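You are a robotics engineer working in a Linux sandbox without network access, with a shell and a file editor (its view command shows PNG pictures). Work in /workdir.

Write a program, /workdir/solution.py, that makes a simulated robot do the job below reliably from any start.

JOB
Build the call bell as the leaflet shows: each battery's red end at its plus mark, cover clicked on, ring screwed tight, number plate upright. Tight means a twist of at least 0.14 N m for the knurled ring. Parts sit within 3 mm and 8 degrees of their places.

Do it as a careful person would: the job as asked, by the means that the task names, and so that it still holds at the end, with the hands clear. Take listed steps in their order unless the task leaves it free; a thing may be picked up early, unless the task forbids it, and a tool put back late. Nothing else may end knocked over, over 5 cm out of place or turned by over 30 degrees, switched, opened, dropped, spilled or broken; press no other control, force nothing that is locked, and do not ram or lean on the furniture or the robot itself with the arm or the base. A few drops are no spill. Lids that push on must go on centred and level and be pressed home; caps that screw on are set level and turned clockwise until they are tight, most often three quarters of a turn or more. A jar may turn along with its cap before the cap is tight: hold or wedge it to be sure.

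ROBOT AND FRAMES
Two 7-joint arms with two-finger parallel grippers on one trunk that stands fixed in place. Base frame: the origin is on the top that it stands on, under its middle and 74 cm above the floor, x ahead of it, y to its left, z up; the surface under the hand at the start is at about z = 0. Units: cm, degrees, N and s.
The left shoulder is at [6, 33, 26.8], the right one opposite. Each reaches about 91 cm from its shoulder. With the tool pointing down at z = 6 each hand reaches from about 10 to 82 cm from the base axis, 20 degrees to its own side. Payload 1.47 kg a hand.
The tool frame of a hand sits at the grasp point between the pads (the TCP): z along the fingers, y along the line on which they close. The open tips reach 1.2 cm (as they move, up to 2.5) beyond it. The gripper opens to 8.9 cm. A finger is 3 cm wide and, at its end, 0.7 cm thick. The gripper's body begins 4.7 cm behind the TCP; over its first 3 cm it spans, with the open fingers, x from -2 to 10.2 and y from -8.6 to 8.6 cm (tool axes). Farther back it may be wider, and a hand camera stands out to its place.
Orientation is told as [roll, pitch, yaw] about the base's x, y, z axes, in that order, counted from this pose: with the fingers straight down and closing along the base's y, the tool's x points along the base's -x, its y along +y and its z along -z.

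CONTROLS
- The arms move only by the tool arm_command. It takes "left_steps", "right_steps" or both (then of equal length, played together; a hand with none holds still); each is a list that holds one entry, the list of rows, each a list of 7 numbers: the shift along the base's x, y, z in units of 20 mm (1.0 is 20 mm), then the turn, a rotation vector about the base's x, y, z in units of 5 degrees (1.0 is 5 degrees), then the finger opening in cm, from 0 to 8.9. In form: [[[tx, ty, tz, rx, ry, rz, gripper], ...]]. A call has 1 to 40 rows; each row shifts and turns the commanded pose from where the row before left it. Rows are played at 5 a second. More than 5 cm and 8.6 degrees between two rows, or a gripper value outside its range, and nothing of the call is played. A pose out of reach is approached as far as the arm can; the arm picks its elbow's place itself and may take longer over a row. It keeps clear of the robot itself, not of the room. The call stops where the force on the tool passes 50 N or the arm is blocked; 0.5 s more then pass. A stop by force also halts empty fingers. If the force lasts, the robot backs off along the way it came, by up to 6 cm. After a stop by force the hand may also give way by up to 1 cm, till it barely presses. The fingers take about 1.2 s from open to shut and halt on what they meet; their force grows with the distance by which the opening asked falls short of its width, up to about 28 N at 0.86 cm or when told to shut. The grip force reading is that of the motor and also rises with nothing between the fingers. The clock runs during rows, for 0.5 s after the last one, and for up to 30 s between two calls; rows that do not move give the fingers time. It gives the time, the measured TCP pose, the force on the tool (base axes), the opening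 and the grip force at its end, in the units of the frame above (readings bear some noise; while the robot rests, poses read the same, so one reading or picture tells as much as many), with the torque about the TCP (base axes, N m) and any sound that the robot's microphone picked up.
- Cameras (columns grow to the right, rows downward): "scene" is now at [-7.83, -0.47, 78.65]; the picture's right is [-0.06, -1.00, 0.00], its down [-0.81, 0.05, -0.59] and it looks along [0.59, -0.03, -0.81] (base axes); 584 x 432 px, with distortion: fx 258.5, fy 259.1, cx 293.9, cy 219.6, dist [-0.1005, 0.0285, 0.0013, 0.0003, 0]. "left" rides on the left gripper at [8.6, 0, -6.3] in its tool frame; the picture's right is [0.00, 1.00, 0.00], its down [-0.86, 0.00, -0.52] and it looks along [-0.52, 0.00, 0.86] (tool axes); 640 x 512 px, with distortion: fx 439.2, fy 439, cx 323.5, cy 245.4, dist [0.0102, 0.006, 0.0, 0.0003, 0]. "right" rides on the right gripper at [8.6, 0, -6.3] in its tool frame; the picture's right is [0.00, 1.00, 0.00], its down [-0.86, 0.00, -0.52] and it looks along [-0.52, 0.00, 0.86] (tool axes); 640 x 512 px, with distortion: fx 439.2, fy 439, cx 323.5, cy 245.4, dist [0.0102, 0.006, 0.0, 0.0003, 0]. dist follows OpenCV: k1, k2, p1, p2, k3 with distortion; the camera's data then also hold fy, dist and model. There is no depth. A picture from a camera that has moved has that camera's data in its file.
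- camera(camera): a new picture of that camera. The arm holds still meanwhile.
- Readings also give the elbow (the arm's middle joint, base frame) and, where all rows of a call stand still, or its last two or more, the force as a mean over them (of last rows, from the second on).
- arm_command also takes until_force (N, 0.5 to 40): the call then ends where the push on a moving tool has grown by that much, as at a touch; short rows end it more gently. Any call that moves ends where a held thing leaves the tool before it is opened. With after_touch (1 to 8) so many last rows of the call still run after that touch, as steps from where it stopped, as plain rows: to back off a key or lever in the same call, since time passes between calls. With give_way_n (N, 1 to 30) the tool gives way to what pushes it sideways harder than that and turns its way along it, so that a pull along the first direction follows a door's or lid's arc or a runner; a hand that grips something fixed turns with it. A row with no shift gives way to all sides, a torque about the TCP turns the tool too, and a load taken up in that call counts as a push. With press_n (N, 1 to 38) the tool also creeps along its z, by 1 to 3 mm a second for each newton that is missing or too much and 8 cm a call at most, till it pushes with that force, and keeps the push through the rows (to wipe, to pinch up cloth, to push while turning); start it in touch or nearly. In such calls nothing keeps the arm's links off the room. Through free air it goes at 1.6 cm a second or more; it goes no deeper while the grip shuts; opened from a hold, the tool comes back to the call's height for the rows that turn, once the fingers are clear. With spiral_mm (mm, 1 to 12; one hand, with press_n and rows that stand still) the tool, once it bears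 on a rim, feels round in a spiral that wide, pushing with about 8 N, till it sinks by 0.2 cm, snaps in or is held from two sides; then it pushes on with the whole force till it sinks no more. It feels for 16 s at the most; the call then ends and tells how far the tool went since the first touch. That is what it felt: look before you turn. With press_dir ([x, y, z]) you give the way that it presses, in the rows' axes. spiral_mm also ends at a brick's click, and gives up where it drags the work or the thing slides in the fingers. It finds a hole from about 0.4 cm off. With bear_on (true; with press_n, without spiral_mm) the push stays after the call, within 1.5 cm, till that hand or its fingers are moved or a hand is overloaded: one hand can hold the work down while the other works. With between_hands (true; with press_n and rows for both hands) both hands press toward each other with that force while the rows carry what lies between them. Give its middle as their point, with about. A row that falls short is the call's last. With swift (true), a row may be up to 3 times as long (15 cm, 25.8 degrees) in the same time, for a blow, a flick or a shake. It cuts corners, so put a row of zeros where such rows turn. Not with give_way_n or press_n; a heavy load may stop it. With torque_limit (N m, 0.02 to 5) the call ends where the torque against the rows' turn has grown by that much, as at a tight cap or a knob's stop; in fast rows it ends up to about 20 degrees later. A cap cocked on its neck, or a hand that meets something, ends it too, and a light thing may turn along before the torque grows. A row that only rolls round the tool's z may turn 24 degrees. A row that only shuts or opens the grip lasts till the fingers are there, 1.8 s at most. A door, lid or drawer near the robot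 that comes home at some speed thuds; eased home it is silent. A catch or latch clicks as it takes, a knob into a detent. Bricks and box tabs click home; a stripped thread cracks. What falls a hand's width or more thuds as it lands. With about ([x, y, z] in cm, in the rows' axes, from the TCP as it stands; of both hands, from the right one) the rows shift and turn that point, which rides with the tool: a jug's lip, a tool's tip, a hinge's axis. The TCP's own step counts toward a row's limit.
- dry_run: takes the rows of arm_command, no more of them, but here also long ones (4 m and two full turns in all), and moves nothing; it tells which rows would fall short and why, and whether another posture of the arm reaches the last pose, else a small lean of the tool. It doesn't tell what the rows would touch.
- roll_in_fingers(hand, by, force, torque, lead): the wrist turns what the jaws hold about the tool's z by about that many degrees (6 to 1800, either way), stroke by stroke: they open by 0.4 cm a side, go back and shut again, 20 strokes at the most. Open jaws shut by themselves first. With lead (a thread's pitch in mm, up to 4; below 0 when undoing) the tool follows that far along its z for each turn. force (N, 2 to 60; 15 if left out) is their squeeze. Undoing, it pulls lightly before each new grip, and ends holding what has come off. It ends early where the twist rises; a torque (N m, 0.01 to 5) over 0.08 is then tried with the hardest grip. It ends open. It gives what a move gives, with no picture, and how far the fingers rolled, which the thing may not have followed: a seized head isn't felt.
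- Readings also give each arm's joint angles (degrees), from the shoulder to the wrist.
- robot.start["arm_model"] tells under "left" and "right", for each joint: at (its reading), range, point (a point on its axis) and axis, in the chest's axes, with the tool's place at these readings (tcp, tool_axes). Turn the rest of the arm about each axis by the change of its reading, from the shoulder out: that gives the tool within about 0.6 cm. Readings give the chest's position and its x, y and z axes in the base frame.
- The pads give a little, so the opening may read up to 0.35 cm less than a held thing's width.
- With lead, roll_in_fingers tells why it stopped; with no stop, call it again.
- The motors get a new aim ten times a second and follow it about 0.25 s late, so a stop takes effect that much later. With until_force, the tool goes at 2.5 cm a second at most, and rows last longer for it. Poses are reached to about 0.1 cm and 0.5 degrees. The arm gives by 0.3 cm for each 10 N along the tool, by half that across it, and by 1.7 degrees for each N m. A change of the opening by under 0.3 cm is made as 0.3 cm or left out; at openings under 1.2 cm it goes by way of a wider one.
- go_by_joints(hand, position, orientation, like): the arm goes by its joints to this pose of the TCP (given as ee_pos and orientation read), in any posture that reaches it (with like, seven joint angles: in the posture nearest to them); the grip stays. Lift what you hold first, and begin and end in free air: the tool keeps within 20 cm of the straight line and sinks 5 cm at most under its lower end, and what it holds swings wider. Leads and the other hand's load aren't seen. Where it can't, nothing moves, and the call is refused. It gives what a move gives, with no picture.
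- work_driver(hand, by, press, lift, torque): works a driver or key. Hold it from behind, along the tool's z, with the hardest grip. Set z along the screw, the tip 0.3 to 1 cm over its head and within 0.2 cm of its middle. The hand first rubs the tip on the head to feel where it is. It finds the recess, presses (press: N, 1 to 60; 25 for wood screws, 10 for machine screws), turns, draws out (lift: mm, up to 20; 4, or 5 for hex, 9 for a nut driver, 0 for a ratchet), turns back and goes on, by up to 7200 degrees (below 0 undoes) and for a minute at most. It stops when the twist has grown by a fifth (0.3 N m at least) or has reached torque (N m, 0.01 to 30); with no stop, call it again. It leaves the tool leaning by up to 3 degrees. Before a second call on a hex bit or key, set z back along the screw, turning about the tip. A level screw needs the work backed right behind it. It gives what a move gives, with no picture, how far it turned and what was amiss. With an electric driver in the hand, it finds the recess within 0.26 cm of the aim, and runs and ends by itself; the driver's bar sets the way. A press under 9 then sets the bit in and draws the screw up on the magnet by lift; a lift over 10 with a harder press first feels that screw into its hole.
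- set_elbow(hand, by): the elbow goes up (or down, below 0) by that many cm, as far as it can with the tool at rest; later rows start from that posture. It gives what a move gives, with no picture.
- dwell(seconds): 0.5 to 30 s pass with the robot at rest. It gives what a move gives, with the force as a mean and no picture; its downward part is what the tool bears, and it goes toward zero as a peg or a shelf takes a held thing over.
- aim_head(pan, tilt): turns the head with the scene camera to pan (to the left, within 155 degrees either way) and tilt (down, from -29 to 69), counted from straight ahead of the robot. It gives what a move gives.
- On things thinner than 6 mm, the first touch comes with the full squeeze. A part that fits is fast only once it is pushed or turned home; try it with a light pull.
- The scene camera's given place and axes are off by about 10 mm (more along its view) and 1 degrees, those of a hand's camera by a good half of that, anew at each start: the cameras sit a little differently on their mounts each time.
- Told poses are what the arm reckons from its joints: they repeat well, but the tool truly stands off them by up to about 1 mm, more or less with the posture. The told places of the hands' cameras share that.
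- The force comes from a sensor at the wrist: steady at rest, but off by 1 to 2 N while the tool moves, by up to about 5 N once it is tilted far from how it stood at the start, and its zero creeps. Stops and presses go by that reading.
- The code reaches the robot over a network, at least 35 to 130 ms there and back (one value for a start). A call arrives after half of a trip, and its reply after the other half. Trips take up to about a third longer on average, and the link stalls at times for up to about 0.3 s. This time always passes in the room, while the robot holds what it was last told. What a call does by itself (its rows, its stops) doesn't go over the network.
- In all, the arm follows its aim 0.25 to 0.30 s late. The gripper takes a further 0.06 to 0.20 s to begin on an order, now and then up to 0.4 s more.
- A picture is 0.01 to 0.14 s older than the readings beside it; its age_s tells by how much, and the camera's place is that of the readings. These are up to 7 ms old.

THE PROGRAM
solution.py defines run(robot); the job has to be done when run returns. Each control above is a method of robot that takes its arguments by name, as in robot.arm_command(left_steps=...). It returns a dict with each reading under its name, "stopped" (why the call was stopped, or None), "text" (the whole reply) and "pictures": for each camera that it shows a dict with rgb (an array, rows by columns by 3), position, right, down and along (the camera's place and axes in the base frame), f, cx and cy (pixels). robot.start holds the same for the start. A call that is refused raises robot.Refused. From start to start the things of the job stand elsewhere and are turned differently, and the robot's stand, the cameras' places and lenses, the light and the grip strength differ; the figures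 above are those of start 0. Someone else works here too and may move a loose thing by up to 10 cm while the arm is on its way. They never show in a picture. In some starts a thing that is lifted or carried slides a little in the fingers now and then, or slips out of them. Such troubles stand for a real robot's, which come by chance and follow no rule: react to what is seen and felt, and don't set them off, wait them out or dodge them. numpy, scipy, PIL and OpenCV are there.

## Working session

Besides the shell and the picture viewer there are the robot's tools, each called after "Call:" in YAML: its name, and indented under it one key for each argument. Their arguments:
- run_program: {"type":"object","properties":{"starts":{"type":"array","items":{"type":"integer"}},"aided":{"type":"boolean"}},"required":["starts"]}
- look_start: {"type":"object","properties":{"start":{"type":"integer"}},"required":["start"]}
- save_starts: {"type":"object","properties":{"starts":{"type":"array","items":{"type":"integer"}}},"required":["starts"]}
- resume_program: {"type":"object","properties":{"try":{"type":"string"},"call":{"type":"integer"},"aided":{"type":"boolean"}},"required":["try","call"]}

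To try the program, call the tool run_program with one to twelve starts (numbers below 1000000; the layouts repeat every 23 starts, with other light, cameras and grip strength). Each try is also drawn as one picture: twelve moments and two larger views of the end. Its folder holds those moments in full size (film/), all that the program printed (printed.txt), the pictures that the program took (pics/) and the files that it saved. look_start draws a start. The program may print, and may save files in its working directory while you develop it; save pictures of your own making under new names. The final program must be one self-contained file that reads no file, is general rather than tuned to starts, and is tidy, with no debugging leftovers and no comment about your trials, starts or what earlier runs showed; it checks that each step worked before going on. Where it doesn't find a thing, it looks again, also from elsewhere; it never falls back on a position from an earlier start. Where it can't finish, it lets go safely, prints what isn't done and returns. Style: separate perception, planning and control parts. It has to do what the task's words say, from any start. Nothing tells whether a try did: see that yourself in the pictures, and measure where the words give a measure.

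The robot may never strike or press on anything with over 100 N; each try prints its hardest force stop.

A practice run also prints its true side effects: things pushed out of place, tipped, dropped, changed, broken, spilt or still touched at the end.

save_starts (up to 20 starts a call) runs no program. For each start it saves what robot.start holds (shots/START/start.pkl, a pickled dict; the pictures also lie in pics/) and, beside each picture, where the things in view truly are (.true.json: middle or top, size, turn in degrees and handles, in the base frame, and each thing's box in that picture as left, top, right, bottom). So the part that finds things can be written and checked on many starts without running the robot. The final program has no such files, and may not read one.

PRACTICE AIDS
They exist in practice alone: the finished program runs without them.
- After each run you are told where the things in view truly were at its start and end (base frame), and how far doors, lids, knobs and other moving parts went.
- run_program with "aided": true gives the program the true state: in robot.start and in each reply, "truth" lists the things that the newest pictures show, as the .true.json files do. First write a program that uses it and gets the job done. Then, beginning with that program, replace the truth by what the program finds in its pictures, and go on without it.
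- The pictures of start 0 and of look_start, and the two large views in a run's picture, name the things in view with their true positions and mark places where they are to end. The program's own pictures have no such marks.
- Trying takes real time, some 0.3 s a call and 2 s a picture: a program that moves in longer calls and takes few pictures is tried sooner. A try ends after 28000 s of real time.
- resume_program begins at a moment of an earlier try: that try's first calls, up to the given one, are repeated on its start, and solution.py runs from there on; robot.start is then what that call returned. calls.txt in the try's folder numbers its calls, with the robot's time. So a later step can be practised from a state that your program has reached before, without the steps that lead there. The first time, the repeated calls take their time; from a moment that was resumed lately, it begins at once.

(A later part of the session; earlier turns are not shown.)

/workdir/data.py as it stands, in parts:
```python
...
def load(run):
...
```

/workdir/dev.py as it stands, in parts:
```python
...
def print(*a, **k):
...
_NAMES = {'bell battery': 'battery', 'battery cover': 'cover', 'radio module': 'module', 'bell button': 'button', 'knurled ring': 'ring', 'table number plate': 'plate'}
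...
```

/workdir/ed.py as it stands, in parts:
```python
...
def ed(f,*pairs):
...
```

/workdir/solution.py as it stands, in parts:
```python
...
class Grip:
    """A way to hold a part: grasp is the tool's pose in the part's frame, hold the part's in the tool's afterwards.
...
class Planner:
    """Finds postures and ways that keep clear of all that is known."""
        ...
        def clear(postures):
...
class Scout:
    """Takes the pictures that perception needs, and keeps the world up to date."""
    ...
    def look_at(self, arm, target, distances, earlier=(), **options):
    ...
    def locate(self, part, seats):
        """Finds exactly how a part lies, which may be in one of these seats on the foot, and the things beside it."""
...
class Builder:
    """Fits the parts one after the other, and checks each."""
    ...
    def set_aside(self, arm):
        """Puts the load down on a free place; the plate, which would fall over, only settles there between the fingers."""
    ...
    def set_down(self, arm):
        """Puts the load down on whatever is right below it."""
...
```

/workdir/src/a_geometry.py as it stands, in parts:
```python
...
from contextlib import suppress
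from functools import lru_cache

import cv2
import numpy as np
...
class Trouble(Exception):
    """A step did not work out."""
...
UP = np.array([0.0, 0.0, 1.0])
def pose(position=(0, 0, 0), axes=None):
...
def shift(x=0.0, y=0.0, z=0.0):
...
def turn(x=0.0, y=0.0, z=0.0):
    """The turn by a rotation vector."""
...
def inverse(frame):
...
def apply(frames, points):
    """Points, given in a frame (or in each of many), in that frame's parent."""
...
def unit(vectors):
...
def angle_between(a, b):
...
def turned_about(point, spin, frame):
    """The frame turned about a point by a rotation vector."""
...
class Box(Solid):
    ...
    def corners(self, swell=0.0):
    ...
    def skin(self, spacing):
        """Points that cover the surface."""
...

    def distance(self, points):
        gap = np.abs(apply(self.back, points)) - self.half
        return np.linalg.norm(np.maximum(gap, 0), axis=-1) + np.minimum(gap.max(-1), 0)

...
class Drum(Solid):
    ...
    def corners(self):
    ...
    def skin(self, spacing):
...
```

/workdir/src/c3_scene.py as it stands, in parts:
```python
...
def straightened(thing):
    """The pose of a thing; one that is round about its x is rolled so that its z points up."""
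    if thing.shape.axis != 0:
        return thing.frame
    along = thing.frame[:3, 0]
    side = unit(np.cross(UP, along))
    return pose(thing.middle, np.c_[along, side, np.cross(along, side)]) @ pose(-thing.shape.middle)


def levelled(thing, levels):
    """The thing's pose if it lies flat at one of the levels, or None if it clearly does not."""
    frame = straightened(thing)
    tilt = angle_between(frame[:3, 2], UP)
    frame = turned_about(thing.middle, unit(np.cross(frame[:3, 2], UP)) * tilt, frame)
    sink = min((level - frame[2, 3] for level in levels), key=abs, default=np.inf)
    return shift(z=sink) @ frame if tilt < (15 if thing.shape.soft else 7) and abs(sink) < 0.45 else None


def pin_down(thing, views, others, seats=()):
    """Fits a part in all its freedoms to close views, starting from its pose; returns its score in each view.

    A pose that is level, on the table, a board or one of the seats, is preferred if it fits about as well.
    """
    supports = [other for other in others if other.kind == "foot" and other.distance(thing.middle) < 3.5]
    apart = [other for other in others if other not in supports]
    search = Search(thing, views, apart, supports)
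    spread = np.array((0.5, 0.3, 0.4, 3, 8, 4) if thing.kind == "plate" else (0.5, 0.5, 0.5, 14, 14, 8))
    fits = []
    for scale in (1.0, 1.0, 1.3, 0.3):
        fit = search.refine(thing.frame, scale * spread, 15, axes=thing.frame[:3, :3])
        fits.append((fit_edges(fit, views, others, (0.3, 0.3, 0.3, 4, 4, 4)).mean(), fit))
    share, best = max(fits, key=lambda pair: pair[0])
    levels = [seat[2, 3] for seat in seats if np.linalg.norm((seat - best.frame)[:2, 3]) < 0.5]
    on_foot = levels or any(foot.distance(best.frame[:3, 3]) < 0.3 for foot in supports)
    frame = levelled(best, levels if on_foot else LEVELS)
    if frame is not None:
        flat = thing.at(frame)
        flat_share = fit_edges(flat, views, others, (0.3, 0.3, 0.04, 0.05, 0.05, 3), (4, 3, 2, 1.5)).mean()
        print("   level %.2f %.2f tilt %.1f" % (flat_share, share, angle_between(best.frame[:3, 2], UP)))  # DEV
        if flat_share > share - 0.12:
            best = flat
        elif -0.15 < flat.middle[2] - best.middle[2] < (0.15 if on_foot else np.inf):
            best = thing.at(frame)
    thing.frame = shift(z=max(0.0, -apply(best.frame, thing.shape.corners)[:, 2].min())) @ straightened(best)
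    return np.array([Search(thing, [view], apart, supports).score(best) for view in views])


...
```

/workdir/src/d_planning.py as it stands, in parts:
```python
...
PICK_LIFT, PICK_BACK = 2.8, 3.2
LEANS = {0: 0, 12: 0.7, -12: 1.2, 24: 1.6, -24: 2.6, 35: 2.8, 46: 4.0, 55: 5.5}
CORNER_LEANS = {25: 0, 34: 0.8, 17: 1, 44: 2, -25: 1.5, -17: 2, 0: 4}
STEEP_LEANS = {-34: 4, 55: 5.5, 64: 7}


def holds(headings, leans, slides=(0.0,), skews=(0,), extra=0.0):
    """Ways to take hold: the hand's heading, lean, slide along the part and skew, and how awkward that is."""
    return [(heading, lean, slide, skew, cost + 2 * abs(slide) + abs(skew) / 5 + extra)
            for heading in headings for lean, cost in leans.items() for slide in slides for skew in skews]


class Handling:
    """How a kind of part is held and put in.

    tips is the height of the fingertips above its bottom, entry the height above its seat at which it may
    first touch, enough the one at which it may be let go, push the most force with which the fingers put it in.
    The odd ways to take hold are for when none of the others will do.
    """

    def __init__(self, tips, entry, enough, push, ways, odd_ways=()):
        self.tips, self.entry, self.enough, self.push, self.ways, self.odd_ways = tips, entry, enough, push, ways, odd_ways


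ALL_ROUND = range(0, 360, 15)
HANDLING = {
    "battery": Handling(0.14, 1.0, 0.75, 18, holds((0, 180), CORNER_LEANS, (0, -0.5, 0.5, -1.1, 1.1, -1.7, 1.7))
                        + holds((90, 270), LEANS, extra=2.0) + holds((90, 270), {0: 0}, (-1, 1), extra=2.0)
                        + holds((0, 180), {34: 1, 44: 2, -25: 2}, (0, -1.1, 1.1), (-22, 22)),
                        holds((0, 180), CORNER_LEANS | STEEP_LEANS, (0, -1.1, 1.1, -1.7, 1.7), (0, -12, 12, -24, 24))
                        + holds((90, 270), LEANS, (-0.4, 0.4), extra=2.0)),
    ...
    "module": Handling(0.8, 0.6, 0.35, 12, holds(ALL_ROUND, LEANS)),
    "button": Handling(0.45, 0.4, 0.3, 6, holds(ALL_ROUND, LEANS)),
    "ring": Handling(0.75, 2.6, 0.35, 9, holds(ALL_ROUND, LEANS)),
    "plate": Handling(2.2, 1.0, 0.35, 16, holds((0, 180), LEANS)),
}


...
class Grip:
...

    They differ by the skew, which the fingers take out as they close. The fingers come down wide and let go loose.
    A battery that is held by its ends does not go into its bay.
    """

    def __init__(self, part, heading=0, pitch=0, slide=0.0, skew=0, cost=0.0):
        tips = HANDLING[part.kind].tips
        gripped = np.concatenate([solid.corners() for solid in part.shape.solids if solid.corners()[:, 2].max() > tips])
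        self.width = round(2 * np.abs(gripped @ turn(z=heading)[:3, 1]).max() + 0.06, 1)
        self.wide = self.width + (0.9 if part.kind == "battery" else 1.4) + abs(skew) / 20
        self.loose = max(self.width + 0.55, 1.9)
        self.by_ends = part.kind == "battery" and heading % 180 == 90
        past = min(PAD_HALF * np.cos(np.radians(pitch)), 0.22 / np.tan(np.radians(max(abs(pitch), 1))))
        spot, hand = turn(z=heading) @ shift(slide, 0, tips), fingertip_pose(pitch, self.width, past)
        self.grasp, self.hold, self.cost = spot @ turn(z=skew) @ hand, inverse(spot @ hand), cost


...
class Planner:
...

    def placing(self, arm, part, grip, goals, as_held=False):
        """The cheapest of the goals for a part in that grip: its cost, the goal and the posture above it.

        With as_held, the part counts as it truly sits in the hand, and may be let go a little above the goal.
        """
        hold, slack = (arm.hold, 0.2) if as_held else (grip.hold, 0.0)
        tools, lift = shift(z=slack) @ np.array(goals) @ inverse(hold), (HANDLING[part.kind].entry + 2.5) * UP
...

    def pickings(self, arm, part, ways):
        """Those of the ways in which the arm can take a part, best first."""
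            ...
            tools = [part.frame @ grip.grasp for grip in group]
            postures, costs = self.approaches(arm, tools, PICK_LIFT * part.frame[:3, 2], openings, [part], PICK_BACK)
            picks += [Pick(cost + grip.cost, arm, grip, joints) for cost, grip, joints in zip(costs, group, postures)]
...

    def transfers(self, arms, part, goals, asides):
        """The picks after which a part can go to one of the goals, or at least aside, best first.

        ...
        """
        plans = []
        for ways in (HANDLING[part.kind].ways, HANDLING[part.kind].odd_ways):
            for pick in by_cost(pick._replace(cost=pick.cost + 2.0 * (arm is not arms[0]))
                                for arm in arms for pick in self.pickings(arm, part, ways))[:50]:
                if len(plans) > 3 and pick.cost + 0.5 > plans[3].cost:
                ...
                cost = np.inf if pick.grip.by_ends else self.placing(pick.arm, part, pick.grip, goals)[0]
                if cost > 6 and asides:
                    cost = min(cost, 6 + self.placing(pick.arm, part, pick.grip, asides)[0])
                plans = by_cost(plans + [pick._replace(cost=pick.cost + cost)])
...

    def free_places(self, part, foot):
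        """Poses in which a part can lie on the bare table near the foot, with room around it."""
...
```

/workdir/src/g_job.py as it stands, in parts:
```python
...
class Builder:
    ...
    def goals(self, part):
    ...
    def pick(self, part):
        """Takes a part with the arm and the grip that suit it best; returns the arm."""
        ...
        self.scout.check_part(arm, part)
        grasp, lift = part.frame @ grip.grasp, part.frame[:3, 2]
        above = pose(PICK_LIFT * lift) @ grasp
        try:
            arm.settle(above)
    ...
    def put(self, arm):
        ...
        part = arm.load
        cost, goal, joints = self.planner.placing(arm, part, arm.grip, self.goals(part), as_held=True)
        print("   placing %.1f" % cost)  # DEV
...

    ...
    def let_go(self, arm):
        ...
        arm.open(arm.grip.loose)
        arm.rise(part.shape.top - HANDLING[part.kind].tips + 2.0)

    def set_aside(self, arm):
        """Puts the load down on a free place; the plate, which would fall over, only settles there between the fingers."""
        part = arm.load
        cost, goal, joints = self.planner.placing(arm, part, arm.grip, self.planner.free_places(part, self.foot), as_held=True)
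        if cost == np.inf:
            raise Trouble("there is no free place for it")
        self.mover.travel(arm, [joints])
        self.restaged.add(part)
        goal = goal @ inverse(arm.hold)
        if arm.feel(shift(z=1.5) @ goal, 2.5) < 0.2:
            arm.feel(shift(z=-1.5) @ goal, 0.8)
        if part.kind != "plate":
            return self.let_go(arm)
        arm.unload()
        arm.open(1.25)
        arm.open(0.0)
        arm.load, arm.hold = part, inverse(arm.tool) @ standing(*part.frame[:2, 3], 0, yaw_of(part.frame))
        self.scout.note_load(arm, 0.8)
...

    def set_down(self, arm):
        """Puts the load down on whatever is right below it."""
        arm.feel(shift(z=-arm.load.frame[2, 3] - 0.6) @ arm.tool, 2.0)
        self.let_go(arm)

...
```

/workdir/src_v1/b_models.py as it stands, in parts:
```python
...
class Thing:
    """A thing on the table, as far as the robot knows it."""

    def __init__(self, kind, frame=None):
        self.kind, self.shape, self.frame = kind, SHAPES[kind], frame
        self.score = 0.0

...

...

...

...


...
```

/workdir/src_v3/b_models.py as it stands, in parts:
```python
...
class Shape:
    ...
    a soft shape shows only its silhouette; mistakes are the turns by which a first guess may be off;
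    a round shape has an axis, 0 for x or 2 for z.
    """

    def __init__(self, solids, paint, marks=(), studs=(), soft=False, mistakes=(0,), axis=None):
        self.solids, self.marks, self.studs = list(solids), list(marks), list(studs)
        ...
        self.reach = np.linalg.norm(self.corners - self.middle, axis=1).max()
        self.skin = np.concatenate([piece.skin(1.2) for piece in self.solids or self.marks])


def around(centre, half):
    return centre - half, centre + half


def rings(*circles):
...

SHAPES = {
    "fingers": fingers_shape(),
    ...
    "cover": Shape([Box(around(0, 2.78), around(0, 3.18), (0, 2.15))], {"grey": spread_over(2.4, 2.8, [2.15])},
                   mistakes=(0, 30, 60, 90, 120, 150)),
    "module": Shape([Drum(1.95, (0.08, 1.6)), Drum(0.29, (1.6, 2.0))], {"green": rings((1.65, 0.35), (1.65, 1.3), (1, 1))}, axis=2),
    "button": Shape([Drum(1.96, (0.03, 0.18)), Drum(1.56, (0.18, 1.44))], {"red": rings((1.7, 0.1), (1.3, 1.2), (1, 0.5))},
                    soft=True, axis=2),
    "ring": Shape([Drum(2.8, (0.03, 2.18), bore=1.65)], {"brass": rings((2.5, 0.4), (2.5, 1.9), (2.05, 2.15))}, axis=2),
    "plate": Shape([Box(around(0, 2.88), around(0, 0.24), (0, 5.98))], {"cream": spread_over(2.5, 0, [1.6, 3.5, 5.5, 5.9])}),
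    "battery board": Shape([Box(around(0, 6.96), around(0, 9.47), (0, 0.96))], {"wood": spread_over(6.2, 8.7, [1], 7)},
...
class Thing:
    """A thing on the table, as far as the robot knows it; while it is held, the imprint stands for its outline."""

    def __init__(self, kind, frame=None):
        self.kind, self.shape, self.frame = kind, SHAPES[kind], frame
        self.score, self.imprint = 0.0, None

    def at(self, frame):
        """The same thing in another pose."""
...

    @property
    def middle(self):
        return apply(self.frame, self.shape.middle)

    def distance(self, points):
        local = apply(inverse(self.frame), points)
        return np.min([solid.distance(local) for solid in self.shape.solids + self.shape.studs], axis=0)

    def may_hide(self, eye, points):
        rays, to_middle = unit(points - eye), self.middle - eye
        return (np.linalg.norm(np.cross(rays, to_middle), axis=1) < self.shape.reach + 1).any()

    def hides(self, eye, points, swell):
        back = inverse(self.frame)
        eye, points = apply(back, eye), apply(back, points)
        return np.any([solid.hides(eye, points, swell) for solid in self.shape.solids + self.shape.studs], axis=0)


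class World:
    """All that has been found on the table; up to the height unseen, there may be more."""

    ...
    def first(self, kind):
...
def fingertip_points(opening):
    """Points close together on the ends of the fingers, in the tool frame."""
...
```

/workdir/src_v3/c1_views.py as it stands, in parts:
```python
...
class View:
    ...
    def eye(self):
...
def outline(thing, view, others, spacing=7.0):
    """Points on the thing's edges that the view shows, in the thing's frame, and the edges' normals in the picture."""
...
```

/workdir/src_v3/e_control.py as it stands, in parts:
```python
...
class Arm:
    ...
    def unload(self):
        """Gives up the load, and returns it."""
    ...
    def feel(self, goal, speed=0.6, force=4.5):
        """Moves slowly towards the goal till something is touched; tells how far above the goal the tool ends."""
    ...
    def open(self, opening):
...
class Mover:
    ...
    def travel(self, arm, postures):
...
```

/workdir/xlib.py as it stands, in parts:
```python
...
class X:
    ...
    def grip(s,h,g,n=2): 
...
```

```bash
cd /workdir && cp -r src src_v4 && cat > p1.py <<'EOF'
from ed import ed
ed('b_models.py',
'''    a round shape has an axis, 0 for x or 2 for z.
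    """

    def __init__(self, solids, paint, marks=(), studs=(), soft=False, mistakes=(0,), axis=None):''',
'''    a round shape has an axis, 0 for x or 2 for z; falls are the turns that lead to its other lies.
    """

    def __init__(self, solids, paint, marks=(), studs=(), soft=False, mistakes=(0,), axis=None, falls=()):''',
'''        self.skin = np.concatenate([piece.skin(1.2) for piece in self.solids or self.marks])
''',
'''        self.skin = np.concatenate([piece.skin(1.2) for piece in self.solids or self.marks])
        self.lies = [np.eye(4)] + [self.resting(fall) for fall in falls]

    def resting(self, frame):
        """That pose, shifted so that the shape rests on the level zero with its middle above the origin."""
        return shift(*-apply(frame, self.middle)[:2], -apply(frame, self.corners)[:, 2].min()) @ frame
''',
'''                   mistakes=(0, 30, 60, 90, 120, 150)),''',
'''                   mistakes=(0, 30, 60, 90, 120, 150), falls=[OVER, turn(x=90), turn(x=-90), turn(y=90), turn(y=-90)]),''',
'''(1, 1))}, axis=2),''', '''(1, 1))},
                    axis=2, falls=[OVER, turn(y=-90)]),''',
'''soft=True, axis=2),''', '''soft=True, axis=2, falls=[OVER, turn(y=-108)]),''',
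'''(2.05, 2.15))}, axis=2),''', '''(2.05, 2.15))},
                  axis=2, falls=[OVER, turn(y=-90)]),''',
'''[1.6, 3.5, 5.5, 5.9])}),''', '''[1.6, 3.5, 5.5, 5.9])},
                   falls=[turn(x=90), turn(x=-90)]),''',
'''SHAPES = {''', '''OVER = turn(y=180)
SHAPES = {''',
'''    """A thing on the table, as far as the robot knows it; while it is held, the imprint stands for its outline."""''',
'''    """A thing on the table, as far as the robot knows it.

    While it is held, the imprint stands for its outline. A part that is astray may lie in any way.
    """''',
'''        self.score, self.imprint = 0.0, None
''', '''        self.score, self.imprint, self.astray = 0.0, None, False
''',
'''    def distance(self, points):
        local = apply(inverse(self.frame), points)''',
'''    @property
    def lie(self):
        """The one of the shape's lies that is nearest to its pose."""
        return max(self.shape.lies, key=lambda lie: lie[2, :3] @ self.frame[2, :3])

    @property
    def upright(self):
        return self.lie is self.shape.lies[0]

    @property
    def up(self):
        """The way that leads off the face on which it lies."""
        return self.frame[:3, :3] @ self.lie[2, :3]

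    @property
    def heights(self):
        return apply(self.frame, self.shape.corners)[:, 2]

    def distance(self, points):
        local = apply(inverse(self.frame), points)''')

ed('d_planning.py',
'''def holds(headings, leans, slides=(0.0,), skews=(0,), extra=0.0):
    """Ways to take hold: the hand's heading, lean, slide along the part and skew, and how awkward that is."""
    return [(heading, lean, slide, skew, cost + 2 * abs(slide) + abs(skew) / 5 + extra)
            for heading in headings for lean, cost in leans.items() for slide in slides for skew in skews]
''',
'''def holds(headings, leans, slides=(0.0,), skews=(0,), rises=(0.0,), extra=0.0):
    """Ways to take hold: the hand's heading, lean, slide along the part, skew and rise, and how awkward that is."""
    return [(heading, lean, slide, skew, rise, leans[lean] + 2 * abs(slide) + abs(skew) / 5 + 2 * rise + extra)
            for heading, lean, slide, skew, rise in product(headings, leans, slides, skews, rises)]
''',
'''STEEP_LEANS = {-34: 4, 55: 5.5, 64: 7}
''', '''STEEP_LEANS = {-34: 4, 55: 5.5, 64: 7}
TIPPING_LEANS = {46: 0, 55: 0, 59: 0, 64: 0.5, -27: 1, -34: 1}
LOW_TIPS = 0.1
''',
'''    The odd ways to take hold are for when none of the others will do.
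    """

    def __init__(self, tips, entry, enough, push, ways, odd_ways=()):
        self.tips, self.entry, self.enough, self.push, self.ways, self.odd_ways = tips, entry, enough, push, ways, odd_ways
''', '''    The odd ways to take hold are for when none of the others will do. A fallen part is righted by tipping degrees at a time.
    """

    def __init__(self, tips, entry, enough, push, ways, odd_ways=(), tipping=90):
        self.tips, self.entry, self.enough, self.push = tips, entry, enough, push
        self.ways, self.odd_ways, self.tipping = ways, odd_ways, tipping
''',
'''6, holds(ALL_ROUND, LEANS)),''', '''6, holds(ALL_ROUND, LEANS), tipping=72),''',
'''holds((0, 180), LEANS)),
}
''', '''holds((0, 180), LEANS), tipping=0),
}


def ways_to_hold(part):
    """The usual and the odd ways to take hold of a part; the usual ones for a fallen part leave room to tip it."""
    if part.upright:
        return HANDLING[part.kind].ways, HANDLING[part.kind].odd_ways
    headings = range(0, 360, 90) if part.shape.axis is None else ALL_ROUND if part.lie[2, 2] < -0.9 else (0, 180)
    rises = (0, 0.6) if np.ptp(part.heights) > 1.2 else (0,)
    return holds(headings, TIPPING_LEANS, (0, -0.45, -0.8, -1.4), rises=rises), holds(headings, LEANS, rises=rises)
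''',
'''    A battery that is held by its ends does not go into its bay.
    """

    def __init__(self, part, heading=0, pitch=0, slide=0.0, skew=0, cost=0.0):
        tips = HANDLING[part.kind].tips
        gripped = np.concatenate([solid.corners() for solid in part.shape.solids if solid.corners()[:, 2].max() > tips])
        self.width = round(2 * np.abs(gripped @ turn(z=heading)[:3, 1]).max() + 0.06, 1)
''', '''    A battery that is held by its ends does not go into its bay. The lies are those in which the part can be
    put aside, the more upright one first.
    """

    def __init__(self, part, heading=0, pitch=0, slide=0.0, skew=0, rise=0.0, cost=0.0):
        handling, lie = HANDLING[part.kind], turn(z=-heading) @ part.lie
        tips = rise + (handling.tips if part.upright else LOW_TIPS)
        solids = [apply(lie, solid.corners()) for solid in part.shape.solids]
        self.width = round(2 * max(np.abs(corners[:, 1]).max() for corners in solids if corners[:, 2].max() > tips) + 0.06, 1)
        tipped = [turn(y=way * handling.tipping) @ lie for way in (-1, 1)]
        self.lies = [part.shape.resting(frame) for frame in tipped if frame[2, 2] > lie[2, 2] + 0.5] + [part.lie]
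''',
'''turn(z=heading) @ shift(slide, 0, tips), fingertip''', '''inverse(lie) @ shift(slide, 0, tips), fingertip''',
'''    def pickings(self, arm, part, ways):''',
'''    def shelving(self, arm, part, grip, places, as_held=False):
        """Like placing, for putting a part aside on one of the places; leaving a fallen part as it lay costs more."""
        for index, lie in enumerate(grip.lies if places else ()):
            cost, goal, joints = self.placing(arm, part, grip, [place @ lie for place in places], as_held)
            if cost < np.inf:
                return cost + 8 * (lie is grip.lies[-1] and lie[2, 2] < 1), goal, joints
        return np.inf, None, None

    def pickings(self, arm, part, ways):'''.replace('index, lie in enumerate(grip.lies if places else ())','lie in grip.lies if places else ()'),
'''PICK_LIFT * part.frame[:3, 2], openings''', '''PICK_LIFT * part.up, openings''',
'''    def transfers(self, arms, part, goals, asides):
        """The picks after which a part can go to one of the goals, or at least aside, best first.''',
'''    def transfers(self, arms, part, goals, places):
        """The picks after which a part can go to one of the goals, or at least aside to one of the places, best first.''',
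'''        for ways in (HANDLING[part.kind].ways, HANDLING[part.kind].odd_ways):''', '''        for ways in ways_to_hold(part):''',
'''ways))[:50]:''', '''ways))[:60]:''',
'''                if cost > 6 and asides:
                    cost = min(cost, 6 + self.placing(pick.arm, part, pick.grip, asides)[0])''',
'''                if cost > 6:
                    cost = min(cost, 6 + self.shelving(pick.arm, part, pick.grip, places)[0])''')
ed('a_geometry.py', 'from functools import lru_cache\n', 'from functools import lru_cache\nfrom itertools import product\n')

ed('c3_scene.py',
'''    """The pose of a thing; one that is round about its x is rolled so that its z points up."""
    if thing.shape.axis != 0:
        return thing.frame
    along = thing.frame[:3, 0]
    side = unit(np.cross(UP, along))
    return pose(thing.middle, np.c_[along, side, np.cross(along, side)]) @ pose(-thing.shape.middle)
''', '''    """The thing as it is or, if it is round, spun about its axis so that its y is level."""
    axis, (x, y, z) = thing.shape.axis, thing.frame[2, :3]
    if axis is None:
        return thing
    spin = np.degrees(np.arctan2(y, x) if axis else np.arctan2(-y, z))
    return thing.at(turned_about(thing.middle, spin * thing.frame[:3, axis], thing.frame))
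''',
'''    frame = straightened(thing)
    tilt = angle_between(frame[:3, 2], UP)
    frame = turned_about(thing.middle, unit(np.cross(frame[:3, 2], UP)) * tilt, frame)
    sink = min((level - frame[2, 3] for level in levels), key=abs, default=np.inf)
''', '''    thing = straightened(thing)
    tilt = angle_between(thing.up, UP)
    frame = turned_about(thing.middle, unit(np.cross(thing.up, UP)) * tilt, thing.frame)
    sink = min((level + thing.lie[2, 3] - frame[2, 3] for level in levels), key=abs, default=np.inf)
''',
'''    thing.frame = shift(z=max(0.0, -apply(best.frame, thing.shape.corners)[:, 2].min())) @ straightened(best)
''', '''    thing.frame = shift(z=max(0.0, -best.heights.min())) @ straightened(best).frame
''',
'''foot.distance(best.frame[:3, 3]) < 0.3''', '''foot.distance(np.r_[best.middle[:2], best.heights.min()]) < 0.3''')

ed('g_job.py',
'''        grasp, lift = part.frame @ grip.grasp, part.frame[:3, 2]
        above = pose(PICK_LIFT * lift) @ grasp
''', '''        grasp = part.frame @ grip.grasp
        above = pose(PICK_LIFT * part.up) @ grasp
''',
'''        arm.rise(part.shape.top - HANDLING[part.kind].tips + 2.0)
''', '''        arm.rise(part.heights.max() - apply(arm.tool, fingertip_points(arm.grip.loose))[:, 2].min() + 2.0)
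''',
'''        """Puts the load down on a free place; the plate, which would fall over, only settles there between the fingers."""
        part = arm.load
        cost, goal, joints = self.planner.placing(arm, part, arm.grip, self.planner.free_places(part, self.foot), as_held=True)
        if cost == np.inf:
            raise Trouble("there is no free place for it")
        self.mover.travel(arm, [joints])
        self.restaged.add(part)
        goal = goal @ inverse(arm.hold)
        if arm.feel(shift(z=1.5) @ goal, 2.5) < 0.2:
            arm.feel(shift(z=-1.5) @ goal, 0.8)
        if part.kind != "plate":
            return self.let_go(arm)
        arm.unload()
        arm.open(1.25)
        arm.open(0.0)
''', '''        """Puts the load down on a free place; an upright plate, which would fall over, only settles between the fingers."""
        part, places = arm.load, self.planner.free_places(arm.load, self.foot)
        for hold in (arm.hold, arm.grip.hold):
            cost, goal, joints = self.planner.shelving(arm, part, arm.grip, places, hold)
            if cost < np.inf:
                break
        else:
            raise Trouble("there is no free place for it")
        self.mover.travel(arm, [joints])
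        self.restaged.add(part)
        goal = goal @ inverse(hold)
        if arm.feel(shift(z=1.5) @ goal, 2.5) < 0.2:
            arm.feel(shift(z=-1.5) @ goal, 0.8)
        if part.kind != "plate" or not part.upright:
            return self.let_go(arm)
        arm.unload()
        arm.open(1.25)
        arm.feel(goal, 2.5)
        arm.open(0.0)
''',
'''self.goals(part), as_held=True)''', '''self.goals(part), arm.hold)''',
'''        arm.feel(shift(z=-arm.load.frame[2, 3] - 0.6) @ arm.tool, 2.0)''', '''        arm.feel(shift(z=-arm.load.heights.min() - 0.6) @ arm.tool, 2.0)''')
ed('d_planning.py',
'''    def placing(self, arm, part, grip, goals, as_held=False):''', '''    def placing(self, arm, part, grip, goals, hold=None):''',
'''        With as_held, the part counts as it truly sits in the hand, and may be let go a little above the goal.
        """
        hold, slack = (arm.hold, 0.2) if as_held else (grip.hold, 0.0)''',
'''        A part that is already in the hand, sitting as hold tells, may be let go a little above the goal.
        """
        hold, slack = (grip.hold, 0.0) if hold is None else (hold, 0.2)''',
'''places, as_held=False):''', '''places, hold=None):''', '''for place in places], as_held)''', '''for place in places], hold)''')
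EOF
python p1.py; grep -n "as_held\|straightened" src/*.py sim.py; sed -n 60,100p src/a_geometry.py; cat sim.py | head -70
```

```text
src/c3_scene.py:132:def straightened(thing):
src/c3_scene.py:143:    thing = straightened(thing)
src/c3_scene.py:175:    thing.frame = shift(z=max(0.0, -best.heights.min())) @ straightened(best).frame
    result[:3, 3] = vector[:3]
    return result


def inverse(frame):
    return pose(-frame[:3, :3].T @ frame[:3, 3], frame[:3, :3].T)


def apply(frames, points):
    """Points, given in a frame (or in each of many), in that frame's parent."""
    points = np.asarray(points, float)
    if frames.ndim == 2:
        return points @ frames[:3, :3].T + frames[:3, 3]
    return points @ frames[:, :3, :3].swapaxes(1, 2) + frames[:, None, :3, 3]


def unit(vectors):
    return vectors / np.maximum(np.linalg.norm(vectors, axis=-1, keepdims=True), 1e-9)


def angle_between(a, b):
    return np.degrees(np.arccos(np.clip((unit(a) * unit(b)).sum(-1), -1, 1)))


def difference(goal, start):
    """The shift and the rotation vector, in the parent's axes, that lead from start to goal."""
    spin = Rotation.from_matrix(goal[:3, :3] @ start[:3, :3].T).as_rotvec(degrees=True)
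    return goal[:3, 3] - start[:3, 3], spin


def turned_about(point, spin, frame):
    """The frame turned about a point by a rotation vector."""
    return pose(point) @ turn(*spin) @ pose(-np.asarray(point)) @ frame


def yaw_of(frame):
    return np.degrees(np.arctan2(frame[1, 0], frame[0, 0]))


def standing(x, y, z=0.0, yaw=0.0):
    return shift(x, y, z) @ turn(z=yaw)
"""kinematic rehearsal of the whole job from the true layouts: python sim.py [-j seed] [-v] starts..."""
import lab
from tp import *
import io,contextlib,os,builtins
G=lab.__dict__
class Bot:
    class Refused(Exception): pass
    def __init__(s,st):
        s.start=st; s.r={k:v for k,v in st.items() if k!='pictures'}; s.ch={h:Chain(st,h) for h in('left','right')}; s.n=0; s.short=[]; s.minroom=99; s.legs=0
    def setq(s,h,q):
        f=s.ch[h].forward(q)[0][0]; s.r[h+'_joint angles']=q; s.r[h+'_ee_pos']=f[:3,3]; s.r[h+'_orientation']=Rotation.from_matrix((f@Arm.FLIP)[:3,:3]).as_euler('xyz',degrees=True)
    def out(s,stopped=None): s.n+=1; return dict(s.r,stopped=stopped,text='heard: snap')
    def go_by_joints(s,hand,position,orientation,like): s.setq(hand,np.array(like)); s.legs+=1; return s.out()
    def arm_command(s,left_steps=None,right_steps=None,**k):
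        h='left' if left_steps else 'right'; q=np.array(s.r[h+'_joint angles'],float); f=s.ch[h].forward(q)[0][0]; rows=np.array((left_steps or right_steps)[0])
        for i,r in enumerate(rows):
            f=pose(f[:3,3]+2*r[:3],turn(*(5*r[3:6]))[:3,:3]@f[:3,:3])
            if i%6==5 or i==len(rows)-1: q2,ok=s.ch[h].solve(f[None],q); q=q2[0]
        if not ok[0]: s.short.append(q.round())
        s.setq(h,q); w=rows[-1][6]; arm=[a for a in s.b.mover.arms if a.hand==h][0]
        if w==0: w=s.width
        s.r[h+'_grip_width']=w
        if 'torque_limit' in k:
            s.turned+=6*len(rows); return s.out('torque' if s.turned>800 else None)
        return s.out()
class V: 
    def __init__(s,eye): s.eye=eye
def layout(s,seed=None):
    f=f'/tmp/truth{s}.pkl'
    if not os.path.exists(f): pickle.dump(truth_of(s),open(f,'wb'))
    w=from_truth(pickle.load(open(f,'rb')))
    for t in w.things:
        z=t.frame[2,3]
        if t.kind in PARTS: t.frame[2,3]=0 if z<.15 and all(b.distance(apply(t.frame,t.shape.skin)).min()>0 for b in w.all('battery board','parts board')) else 1
        else: t.frame[2,3]=0
    if seed is not None:
        rng=np.random.default_rng(seed*100+s)
        for t in w.things:
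            if t.kind in PARTS[:-1]+('foot',) and rng.random()<.4:
                for _ in range(50):
                    f=standing(*(t.frame[:2,3]+rng.uniform(-7,7,2)),0,yaw_of(t.frame)+rng.normal()*20); u=t.at(f)
                    if t.kind!='foot' and any(b.distance(f[:3,3]+.5*UP)<0 for b in w.all('battery board','parts board')): f[2,3]=1.01
                    P=apply(f,t.shape.skin)
                    if all(o.distance(P).min()>0.03 and u.distance(apply(o.frame,o.shape.skin)).min()>0.03 for o in w.besides(t)) and min(np.linalg.norm(P[:,:2]-c,axis=1).min() for c in((6,33),(6,-33),(0,0)))>9 and np.abs(apply(inverse(w.first('leaflet').frame),f[:3,3])[1])>12: t.frame=f; break
    return w
def rehearse(s,seed=None,verbose=False):
    st=pickle.load(open(f'shots/{s}/start.pkl','rb')); bot=Bot(st); bot.turned=0; bot.width=0; b=bot.b=Builder(bot); sc=b.scout; w=layout(s,seed); ev=[]
    sc.snap=lambda arm: V((arm.tool@CAMERA_MOUNT)[:3,3])
    def survey():
        b.mover.clear_view()
        for i,x,y in STATIONS[:4]:
            try: sc.look_at(sc.arms[i],np.array([x,y,0.]),[52],tilts=(0,10,20))
            except NoWay: ev.append('NOSTATION%d'%x)
        sc.foot.frame=w.first('foot').frame; b.world.things=[sc.foot]+w.besides(w.first('foot')); b.world.cloth=w.cloth; b.world.unseen=0
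        sc.close_views(sc.foot.middle); return [1,-1]
    def locate(part,seats):
        arm,vs=sc.close_views(part.middle); d=max(np.linalg.norm(v.eye-part.middle) for v in vs); a=angle_between(vs[0].eye-part.middle,vs[1].eye-part.middle)
        if d>30 or a<22: ev.append('view(%s d%.0f a%.0f)'%(part.kind[:3],d,a))
    sc.survey=survey; sc.locate=locate; sc.prepare=sc.check_foot=sc.check_part=sc.note_load=sc.check_load=lambda *a:None
    tr=b.mover.travel; pk=b.pick; ph=b.press_home; ti=b.tighten; sa=b.set_aside
    def pick(part):
        for a in b.mover.arms: a.holds=(lambda a:lambda w:(setattr(bot,'width',w-.15),bot.r.__setitem__(a.hand+'_grip_width',w-.15),b.link.readings.__setitem__(a.hand+'_grip_width',w-.15),True)[-1])(a)
        arm=pk(part); ev.append('%s:%s%.0f%s'%(part.kind[:3],arm.hand[0],angle_between(arm.grip.hold[:3,2],-UP),'F'*int(abs(arm.joints[4])>80))); return arm
    def press_home(part,seat): bot.width=0; part.frame=b.foot.frame@seat; ph(part,seat)
    def set_aside(arm):
        ev.append('aside'); f=arm.feel; arm.feel=lambda goal,speed: f(goal if speed>1 else shift(z=1.5)@goal); sa(arm); del arm.feel
    b.pick=pick; b.press_home=press_home; b.set_aside=set_aside; b.insert=lambda arm,goal: arm.line(goal)
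    def pr(*a,**k):
        if verbose: builtins.print(*a)
        if ': ' in str(a[0]) and str(a[0]) not in ev: ev.append(str(a[0]))
```

```bash
cd /workdir && cat > dev_drop.py <<'EOF'


# ---- test scenario: overturn the parts first, then build (not part of the final program) ----
_ways, _ginit, _shelving, _placing = ways_to_hold, Grip.__init__, Planner.shelving, Planner.placing
_REV = [False]
def ways_to_hold(part):
    if _REV[0] and part.upright and part.kind != 'plate':
        headings = range(0, 360, 90) if part.shape.axis is None else ALL_ROUND
        return holds(headings, TIPPING_LEANS, (0, -0.45, -0.8)), holds(headings, LEANS)
    return _ways(part)
def _init(self, part, heading=0, *a):
    _ginit(self, part, heading, *a)
    if _REV[0] and part.kind != 'plate':
        lie = turn(z=-heading) @ part.lie; t = 90 if part.upright else HANDLING[part.kind].tipping
        self.lies = [part.shape.resting(f) for f in [turn(y=w * t) @ lie for w in (-1, 1)] if f[2, 2] < lie[2, 2] - 0.5] + [part.lie]
Grip.__init__ = _init
def _shelve(self, arm, part, grip, places, hold=None):
    c, g, j = _shelving(self, arm, part, grip, places, hold)
    if _REV[0] and c < np.inf and g[2, 2] > 0.9: c += 8
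    return c, g, j
Planner.shelving = _shelve
def _overturn(b, kind, sign):
    part = b.world.first(kind); goals = b.goals; b.goals = lambda part: [shift(z=-50)]
    for k in range(4):
        try:
            b.scout.locate(part, [])
            print('SCEN', kind, k, [t for t in _P[0].truth or [] if _NAMES.get(t['name']) == kind])
            if k: b.scout.look_at(b.mover.active, part.middle, [45])
            if part.frame[2, 2] < -0.8 or kind == 'plate' and k or k == 3: break
            arm = b.pick(part)
            if kind != 'plate':
                b.set_aside(arm); continue
            c, goal, joints = b.planner.placing(arm, part, arm.grip, [p @ turn(x=sign * 20) for p in b.planner.free_places(part, b.foot)], arm.hold)
            b.mover.travel(arm, [joints]); arm.feel(shift(z=-0.5) @ goal @ inverse(arm.hold), 2); arm.unload(); arm.open(5); arm.rise(7)
            part.frame = goal @ turn(x=-sign * 20) @ shift(z=0.24) @ turn(x=sign * 90)
        except Trouble as t:
            print('SCEN trouble', kind, t)
            if b.mover.active.load is not None: b.set_down(b.mover.active)
            if isinstance(t, Lost): break
    part.astray = True; b.goals = goals; b.restaged.clear()
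_survey = Scout.survey
_B = []
_binit = Builder.__init__
def _bi(self, robot): _binit(self, robot); _B.append(self)
Builder.__init__ = _bi
def _sv(self):
    r = _survey(self); b = _B[0]; _REV[0] = True
    sign = 1 if int(abs(self.foot.frame[0, 3]) * 10) % 2 else -1
    for kind in ('plate', 'module', 'button', 'ring', 'cover'): _overturn(b, kind, sign)
    _REV[0] = False; print('SCEN end')
    return r
Scout.survey = _sv
EOF
cat src/*.py dev.py dev_drop.py > solution.py && python -m pyflakes solution.py | head
```

```text
python3.13: No module named pyflakes
```

Call:
run_program:
  starts: [19,24]
  aided: true

```text
start 19: the program ran to its end; ended at 695 s after 263 calls; force stops 0; side effects: none; picture: runs/025_start19/film.png
truly, at the start (base frame, cm): call bell foot middle [45.7, 8.3, 1.4], turned -152.0 degrees; bell battery middle [29.2, 16.2, 1.7], turned -176.0 degrees; bell battery middle [20.3, 13.1, 1.7], turned 152.0 degrees; radio module middle [74.2, 5.0, 2.1], turned 71.0 degrees; bell button middle [59.6, 8.2, 1.8], turned 169.0 degrees; table number plate middle [66.3, 5.7, 4.0], turned 176.0 degrees; battery cover middle [28.8, 2.4, 2.1], turned -51.0 degrees; knurled ring middle [66.5, 13.2, 2.1], turned -10.0 degrees; call bell leaflet middle [45.4, -13.7, 13.3], turned -175.0 degrees; battery board middle [27.0, 11.0, 0.9], turned -176.0 degrees
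truly, at the end (base frame, cm): call bell foot middle [45.7, 8.3, 1.4], turned -152.0 degrees; bell battery middle [29.2, 16.2, 1.7], turned -176.0 degrees; bell battery middle [28.8, 7.3, 1.7], turned -51.0 degrees; radio module middle [36.7, 29.2, 1.1], turned 125.0 degrees; bell button middle [39.8, 17.2, 0.8], turned 51.0 degrees; table number plate middle [48.9, 26.4, 0.3], turned 164.0 degrees; battery cover middle [28.8, 2.4, 2.1], turned -51.0 degrees; knurled ring middle [66.5, 13.2, 2.1], turned -10.0 degrees
Not done: battery, battery, cover, module, button, ring, plate (the battery could not be fitted)

start 24: the program ran to its end; ended at 913 s after 509 calls; force stops 1, the hardest at 50 N; side effects: none; picture: runs/025_start24/film.png
truly, at the start (base frame, cm): call bell foot middle [53.4, 13.1, 1.4], turned -102.0 degrees; bell battery middle [40.9, 15.9, 1.7], turned -98.0 degrees; bell battery middle [22.0, 8.9, 0.7], turned 8.0 degrees; radio module middle [72.5, 22.4, 1.7], turned -56.0 degrees; bell button middle [71.2, 13.1, 1.8], turned -62.0 degrees; table number plate middle [76.8, 4.9, 4.0], turned -173.0 degrees; battery cover middle [37.7, 4.1, 2.1], turned 46.0 degrees; knurled ring middle [78.4, 11.3, 2.1], turned -81.0 degrees; call bell leaflet middle [55.0, -16.9, 13.3], turned -177.0 degrees; battery board middle [34.1, 8.1, 0.9], turned -180.0 degrees
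truly, at the end (base frame, cm): 
Not done: cover, module, button, ring, plate (the cover is nowhere to be seen)
```

```bash
cd /workdir && python lg.py 025_start19 s 18 200 | grep -v "refit\|board\|true-est\|foot \[" | cut -c1-210 | sed "s/'name': //; s/'size': [^]]*], //" | head -90
```

```text
22/p9  level 0.98 0.98 tilt 0.6
22/p9 locate plate [66.33 5.71 3.93] yaw 176.5 tilt 0.0 [0.81 0.74]
22/p9 SCEN plate 0 [{'table number plate', 'centre': [66.3, 5.7, 4.0], 'yaw': 176.0, 'tilt': 0, 'foot_top_z': [1.0, 7.0]}]
22/p9 plans [('left', (14.6), 0.0), ('left', (15.3), 0.7), ('left', (16.1), 0.0), ('left', (16.3), 1.6)]
25/p10  check plate 0.96 [-0.03 -0.01 0. -0.23 0.06 -0.22]
29/p11  imprint plate 0.88 352 56
39/p13  level 0.81 0.78 tilt 89.2
39/p13 locate plate [48.93 26.37 0.24] yaw 163.9 tilt 90.0 [0.76 0.79]
39/p13 SCEN plate 1 [{'table number plate', 'centre': [48.9, 26.4, 0.3], 'yaw': 164.0, 'tilt': 90, 'foot_top_z': [0.0, 0.5]}]
45/p16  level 0.60 0.74 tilt 1.6
45/p16 locate module [74.27 4.92 2.04] yaw -133.0 tilt 0.0 [0.75 0.63]
45/p16 SCEN module 0 [{'radio module', 'centre': [74.2, 5.0, 2.1], 'yaw': 71.0, 'tilt': 0, 'foot_top_z': [1.0, 3.1]}]
45/p16 plans [('left', (9.0), 0.0), ('left', (9.6), 0.9), ('left', (9.7), 0.0), ('left', (9.9), 0.9)]
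49/p17  check module 0.85 [-0.07 0.11 0. -0.03 0.06 -0.]
53/p18  imprint module 0.97 425 303
65/p20  level 0.53 0.65 tilt 92.0
65/p20 locate module [36.67 29.24 1.95] yaw 44.9 tilt 90.0 [0.58 0.69]
65/p20 SCEN module 1 [{'radio module', 'centre': [36.8, 29.3, 2.0], 'yaw': 119.0, 'tilt': 91, 'foot_top_z': [-0.2, 4.1]}]
67/p21 plans [('left', (11.8), 3.3), ('left', (12.0), 2.8), ('left', (12.3), 2.5999999999999996), ('left', (12.4), 4.0)]
72/p22  check module 0.61 [0.13 0.06 0. -0.11 0.19 -0.37]
75/p22 SCEN trouble module the fingers met something on the way down
81/p24  level 0.62 0.70 tilt 92.0
81/p24 locate module [36.73 29.27 1.95] yaw 29.0 tilt 90.0 [0.74 0.67]
81/p24 SCEN module 2 [{'radio module', 'centre': [36.8, 29.3, 2.0], 'yaw': 119.0, 'tilt': 91, 'foot_top_z': [-0.2, 4.1]}]
83/p25 plans [('left', (12.0), 2.8), ('left', (12.4), 4.0), ('left', (12.5), 1.6), ('left', (12.7), 4.0)]
87/p26  check module 0.69 [0.09 -0.01 0. -0.09 0.16 -0.38]
92/p27  imprint module 0.64 350 212
 #95 go_by_joints REFUSED it found no way there; nothing moved [48.51 4.1 22.73] [34.2 -8. 5.3 142.5 55.3 4.5 -14.3]
106/p29  level 0.66 0.74 tilt 178.3
106/p29 locate module [36.67 29.23 0.98] yaw 25.0 tilt 180.0 [0.73 0.8]
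106/p29 SCEN module 3 [{'radio module', 'centre': [36.7, 29.2, 1.1], 'yaw': 125.0, 'tilt': 180, 'foot_top_z': [0.0, 2.1]}]
113/p32  level 0.81 0.81 tilt 1.6
113/p32 locate button [59.59 8.19 1.69] yaw 156.4 tilt 0.0 [0.6 0.79]
113/p32 SCEN button 0 [{'bell button', 'centre': [59.6, 8.2, 1.8], 'yaw': 169.0, 'tilt': 0, 'foot_top_z': [1.0, 2.5]}]
113/p32 plans [('left', (8.7), 0.0), ('left', (9.1), 0.0), ('left', (9.1), 0.0), ('left', (9.4), 0.9)]
116/p33  check button 0.87 [-0. -0.06 0. -0.01 -0.05 -0.]
120/p34  imprint button 0.54 352 269
 #123 go_by_joints REFUSED it found no way there; nothing moved [40.43 19.56 6.65] [4.76 4. 2.65 144.44 44.33 46.44 45.56]
133/p36  level 0.70 0.76 tilt 105.8
133/p36 locate button [40.21 17.3 1.72] yaw 65.1 tilt 108.0 [0.66 0.66]
133/p36 SCEN button 1 [{'bell button', 'centre': [40.2, 17.4, 1.6], 'yaw': 7.0, 'tilt': 105, 'foot_top_z': [-1.0, 4.3]}]
135/p37 plans [('left', (12.4), 4.0), ('left', (15.7), 1.2), ('left', (16.0), 1.2), ('left', (16.8), 1.9)]
138/p38  check button 0.72 [0.03 0.1 -0. 0.04 -0.02 0.15]
142/p39  imprint button 0.30 339 247
153/p41  level 0.91 0.94 tilt 178.4
153/p41 locate button [39.82 17.14 0.77] yaw 152.5 tilt 180.0 [0.82 0.8]
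153/p41 SCEN button 2 [{'bell button', 'centre': [39.8, 17.2, 0.8], 'yaw': 51.0, 'tilt': 180, 'foot_top_z': [0.0, 1.5]}]
159/p44  level 0.48 0.69 tilt 1.1
159/p44 locate ring [66.59 13.12 2.1] yaw -55.6 tilt 0.0 [0.74 0.5]
159/p44 SCEN ring 0 [{'knurled ring', 'centre': [66.5, 13.2, 2.1], 'yaw': -10.0, 'tilt': 0, 'foot_top_z': [1.0, 3.2]}]
159/p44 plans
159/p44 SCEN trouble ring there is no way to get hold of it
163/p46  level 0.67 0.69 tilt 0.6
163/p46 locate ring [66.58 13.23 2.05] yaw -68.6 tilt 0.0 [0.81 0.68]
163/p46 SCEN ring 1 [{'knurled ring', 'centre': [66.5, 13.2, 2.1], 'yaw': -10.0, 'tilt': 0, 'foot_top_z': [1.0, 3.2]}]
165/p47 plans
165/p47 SCEN trouble ring there is no way to get hold of it
169/p49  level 0.83 0.82 tilt 0.7
169/p49 locate ring [66.56 13.21 2.09] yaw -70.1 tilt 0.0 [0.73 0.8]
169/p49 SCEN ring 2 [{'knurled ring', 'centre': [66.5, 13.2, 2.1], 'yaw': -10.0, 'tilt': 0, 'foot_top_z': [1.0, 3.2]}]
171/p50 plans
171/p50 SCEN trouble ring there is no way to get hold of it
175/p52  level 0.90 0.90 tilt 0.4
175/p52 locate ring [66.52 13.18 1.97] yaw -105.1 tilt 0.0 [0.77 0.8]
175/p52 SCEN ring 3 [{'knurled ring', 'centre': [66.5, 13.2, 2.1], 'yaw': -10.0, 'tilt': 0, 'foot_top_z': [1.0, 3.2]}]
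182/p55  level 0.90 0.89 tilt 0.7
182/p55 locate cover [28.8 2.41 2.05] yaw 129.4 tilt 0.0 [0.82 0.79]
182/p55 SCEN cover 0 [{'battery cover', 'centre': [28.8, 2.4, 2.1], 'yaw': -51.0, 'tilt': 0, 'foot_top_z': [1.0, 3.2]}]
182/p55 plans
182/p55 SCEN trouble cover there is no way to get hold of it
186/p57  level 0.82 0.85 tilt 1.0
186/p57 locate cover [28.81 2.37 2.05] yaw 129.1 tilt 0.0 [0.77 0.8]
186/p57 SCEN cover 1 [{'battery cover', 'centre': [28.8, 2.4, 2.1], 'yaw': -51.0, 'tilt': 0, 'foot_top_z': [1.0, 3.2]}]
188/p58 plans
188/p58 SCEN trouble cover there is no way to get hold of it
192/p60  level 0.85 0.90 tilt 0.7
192/p60 locate cover [28.8 2.36 2.02] yaw 129.3 tilt 0.0 [0.81 0.78]
192/p60 SCEN cover 2 [{'battery cover', 'centre': [28.8, 2.4, 2.1], 'yaw': -51.0, 'tilt': 0, 'foot_top_z': [1.0, 3.2]}]
194/p61 plans
194/p61 SCEN trouble cover there is no way to get hold of it
198/p63  level 0.76 0.80 tilt 0.9
198/p63 locate cover [28.78 2.35 2.04] yaw 129.5 tilt 0.0 [0.82 0.72]
198/p63 SCEN cover 3 [{'battery cover', 'centre': [28.8, 2.4, 2.1], 'yaw': -51.0, 'tilt': 0, 'foot_top_z': [1.0, 3.2]}]
200/p64 SCEN end
```

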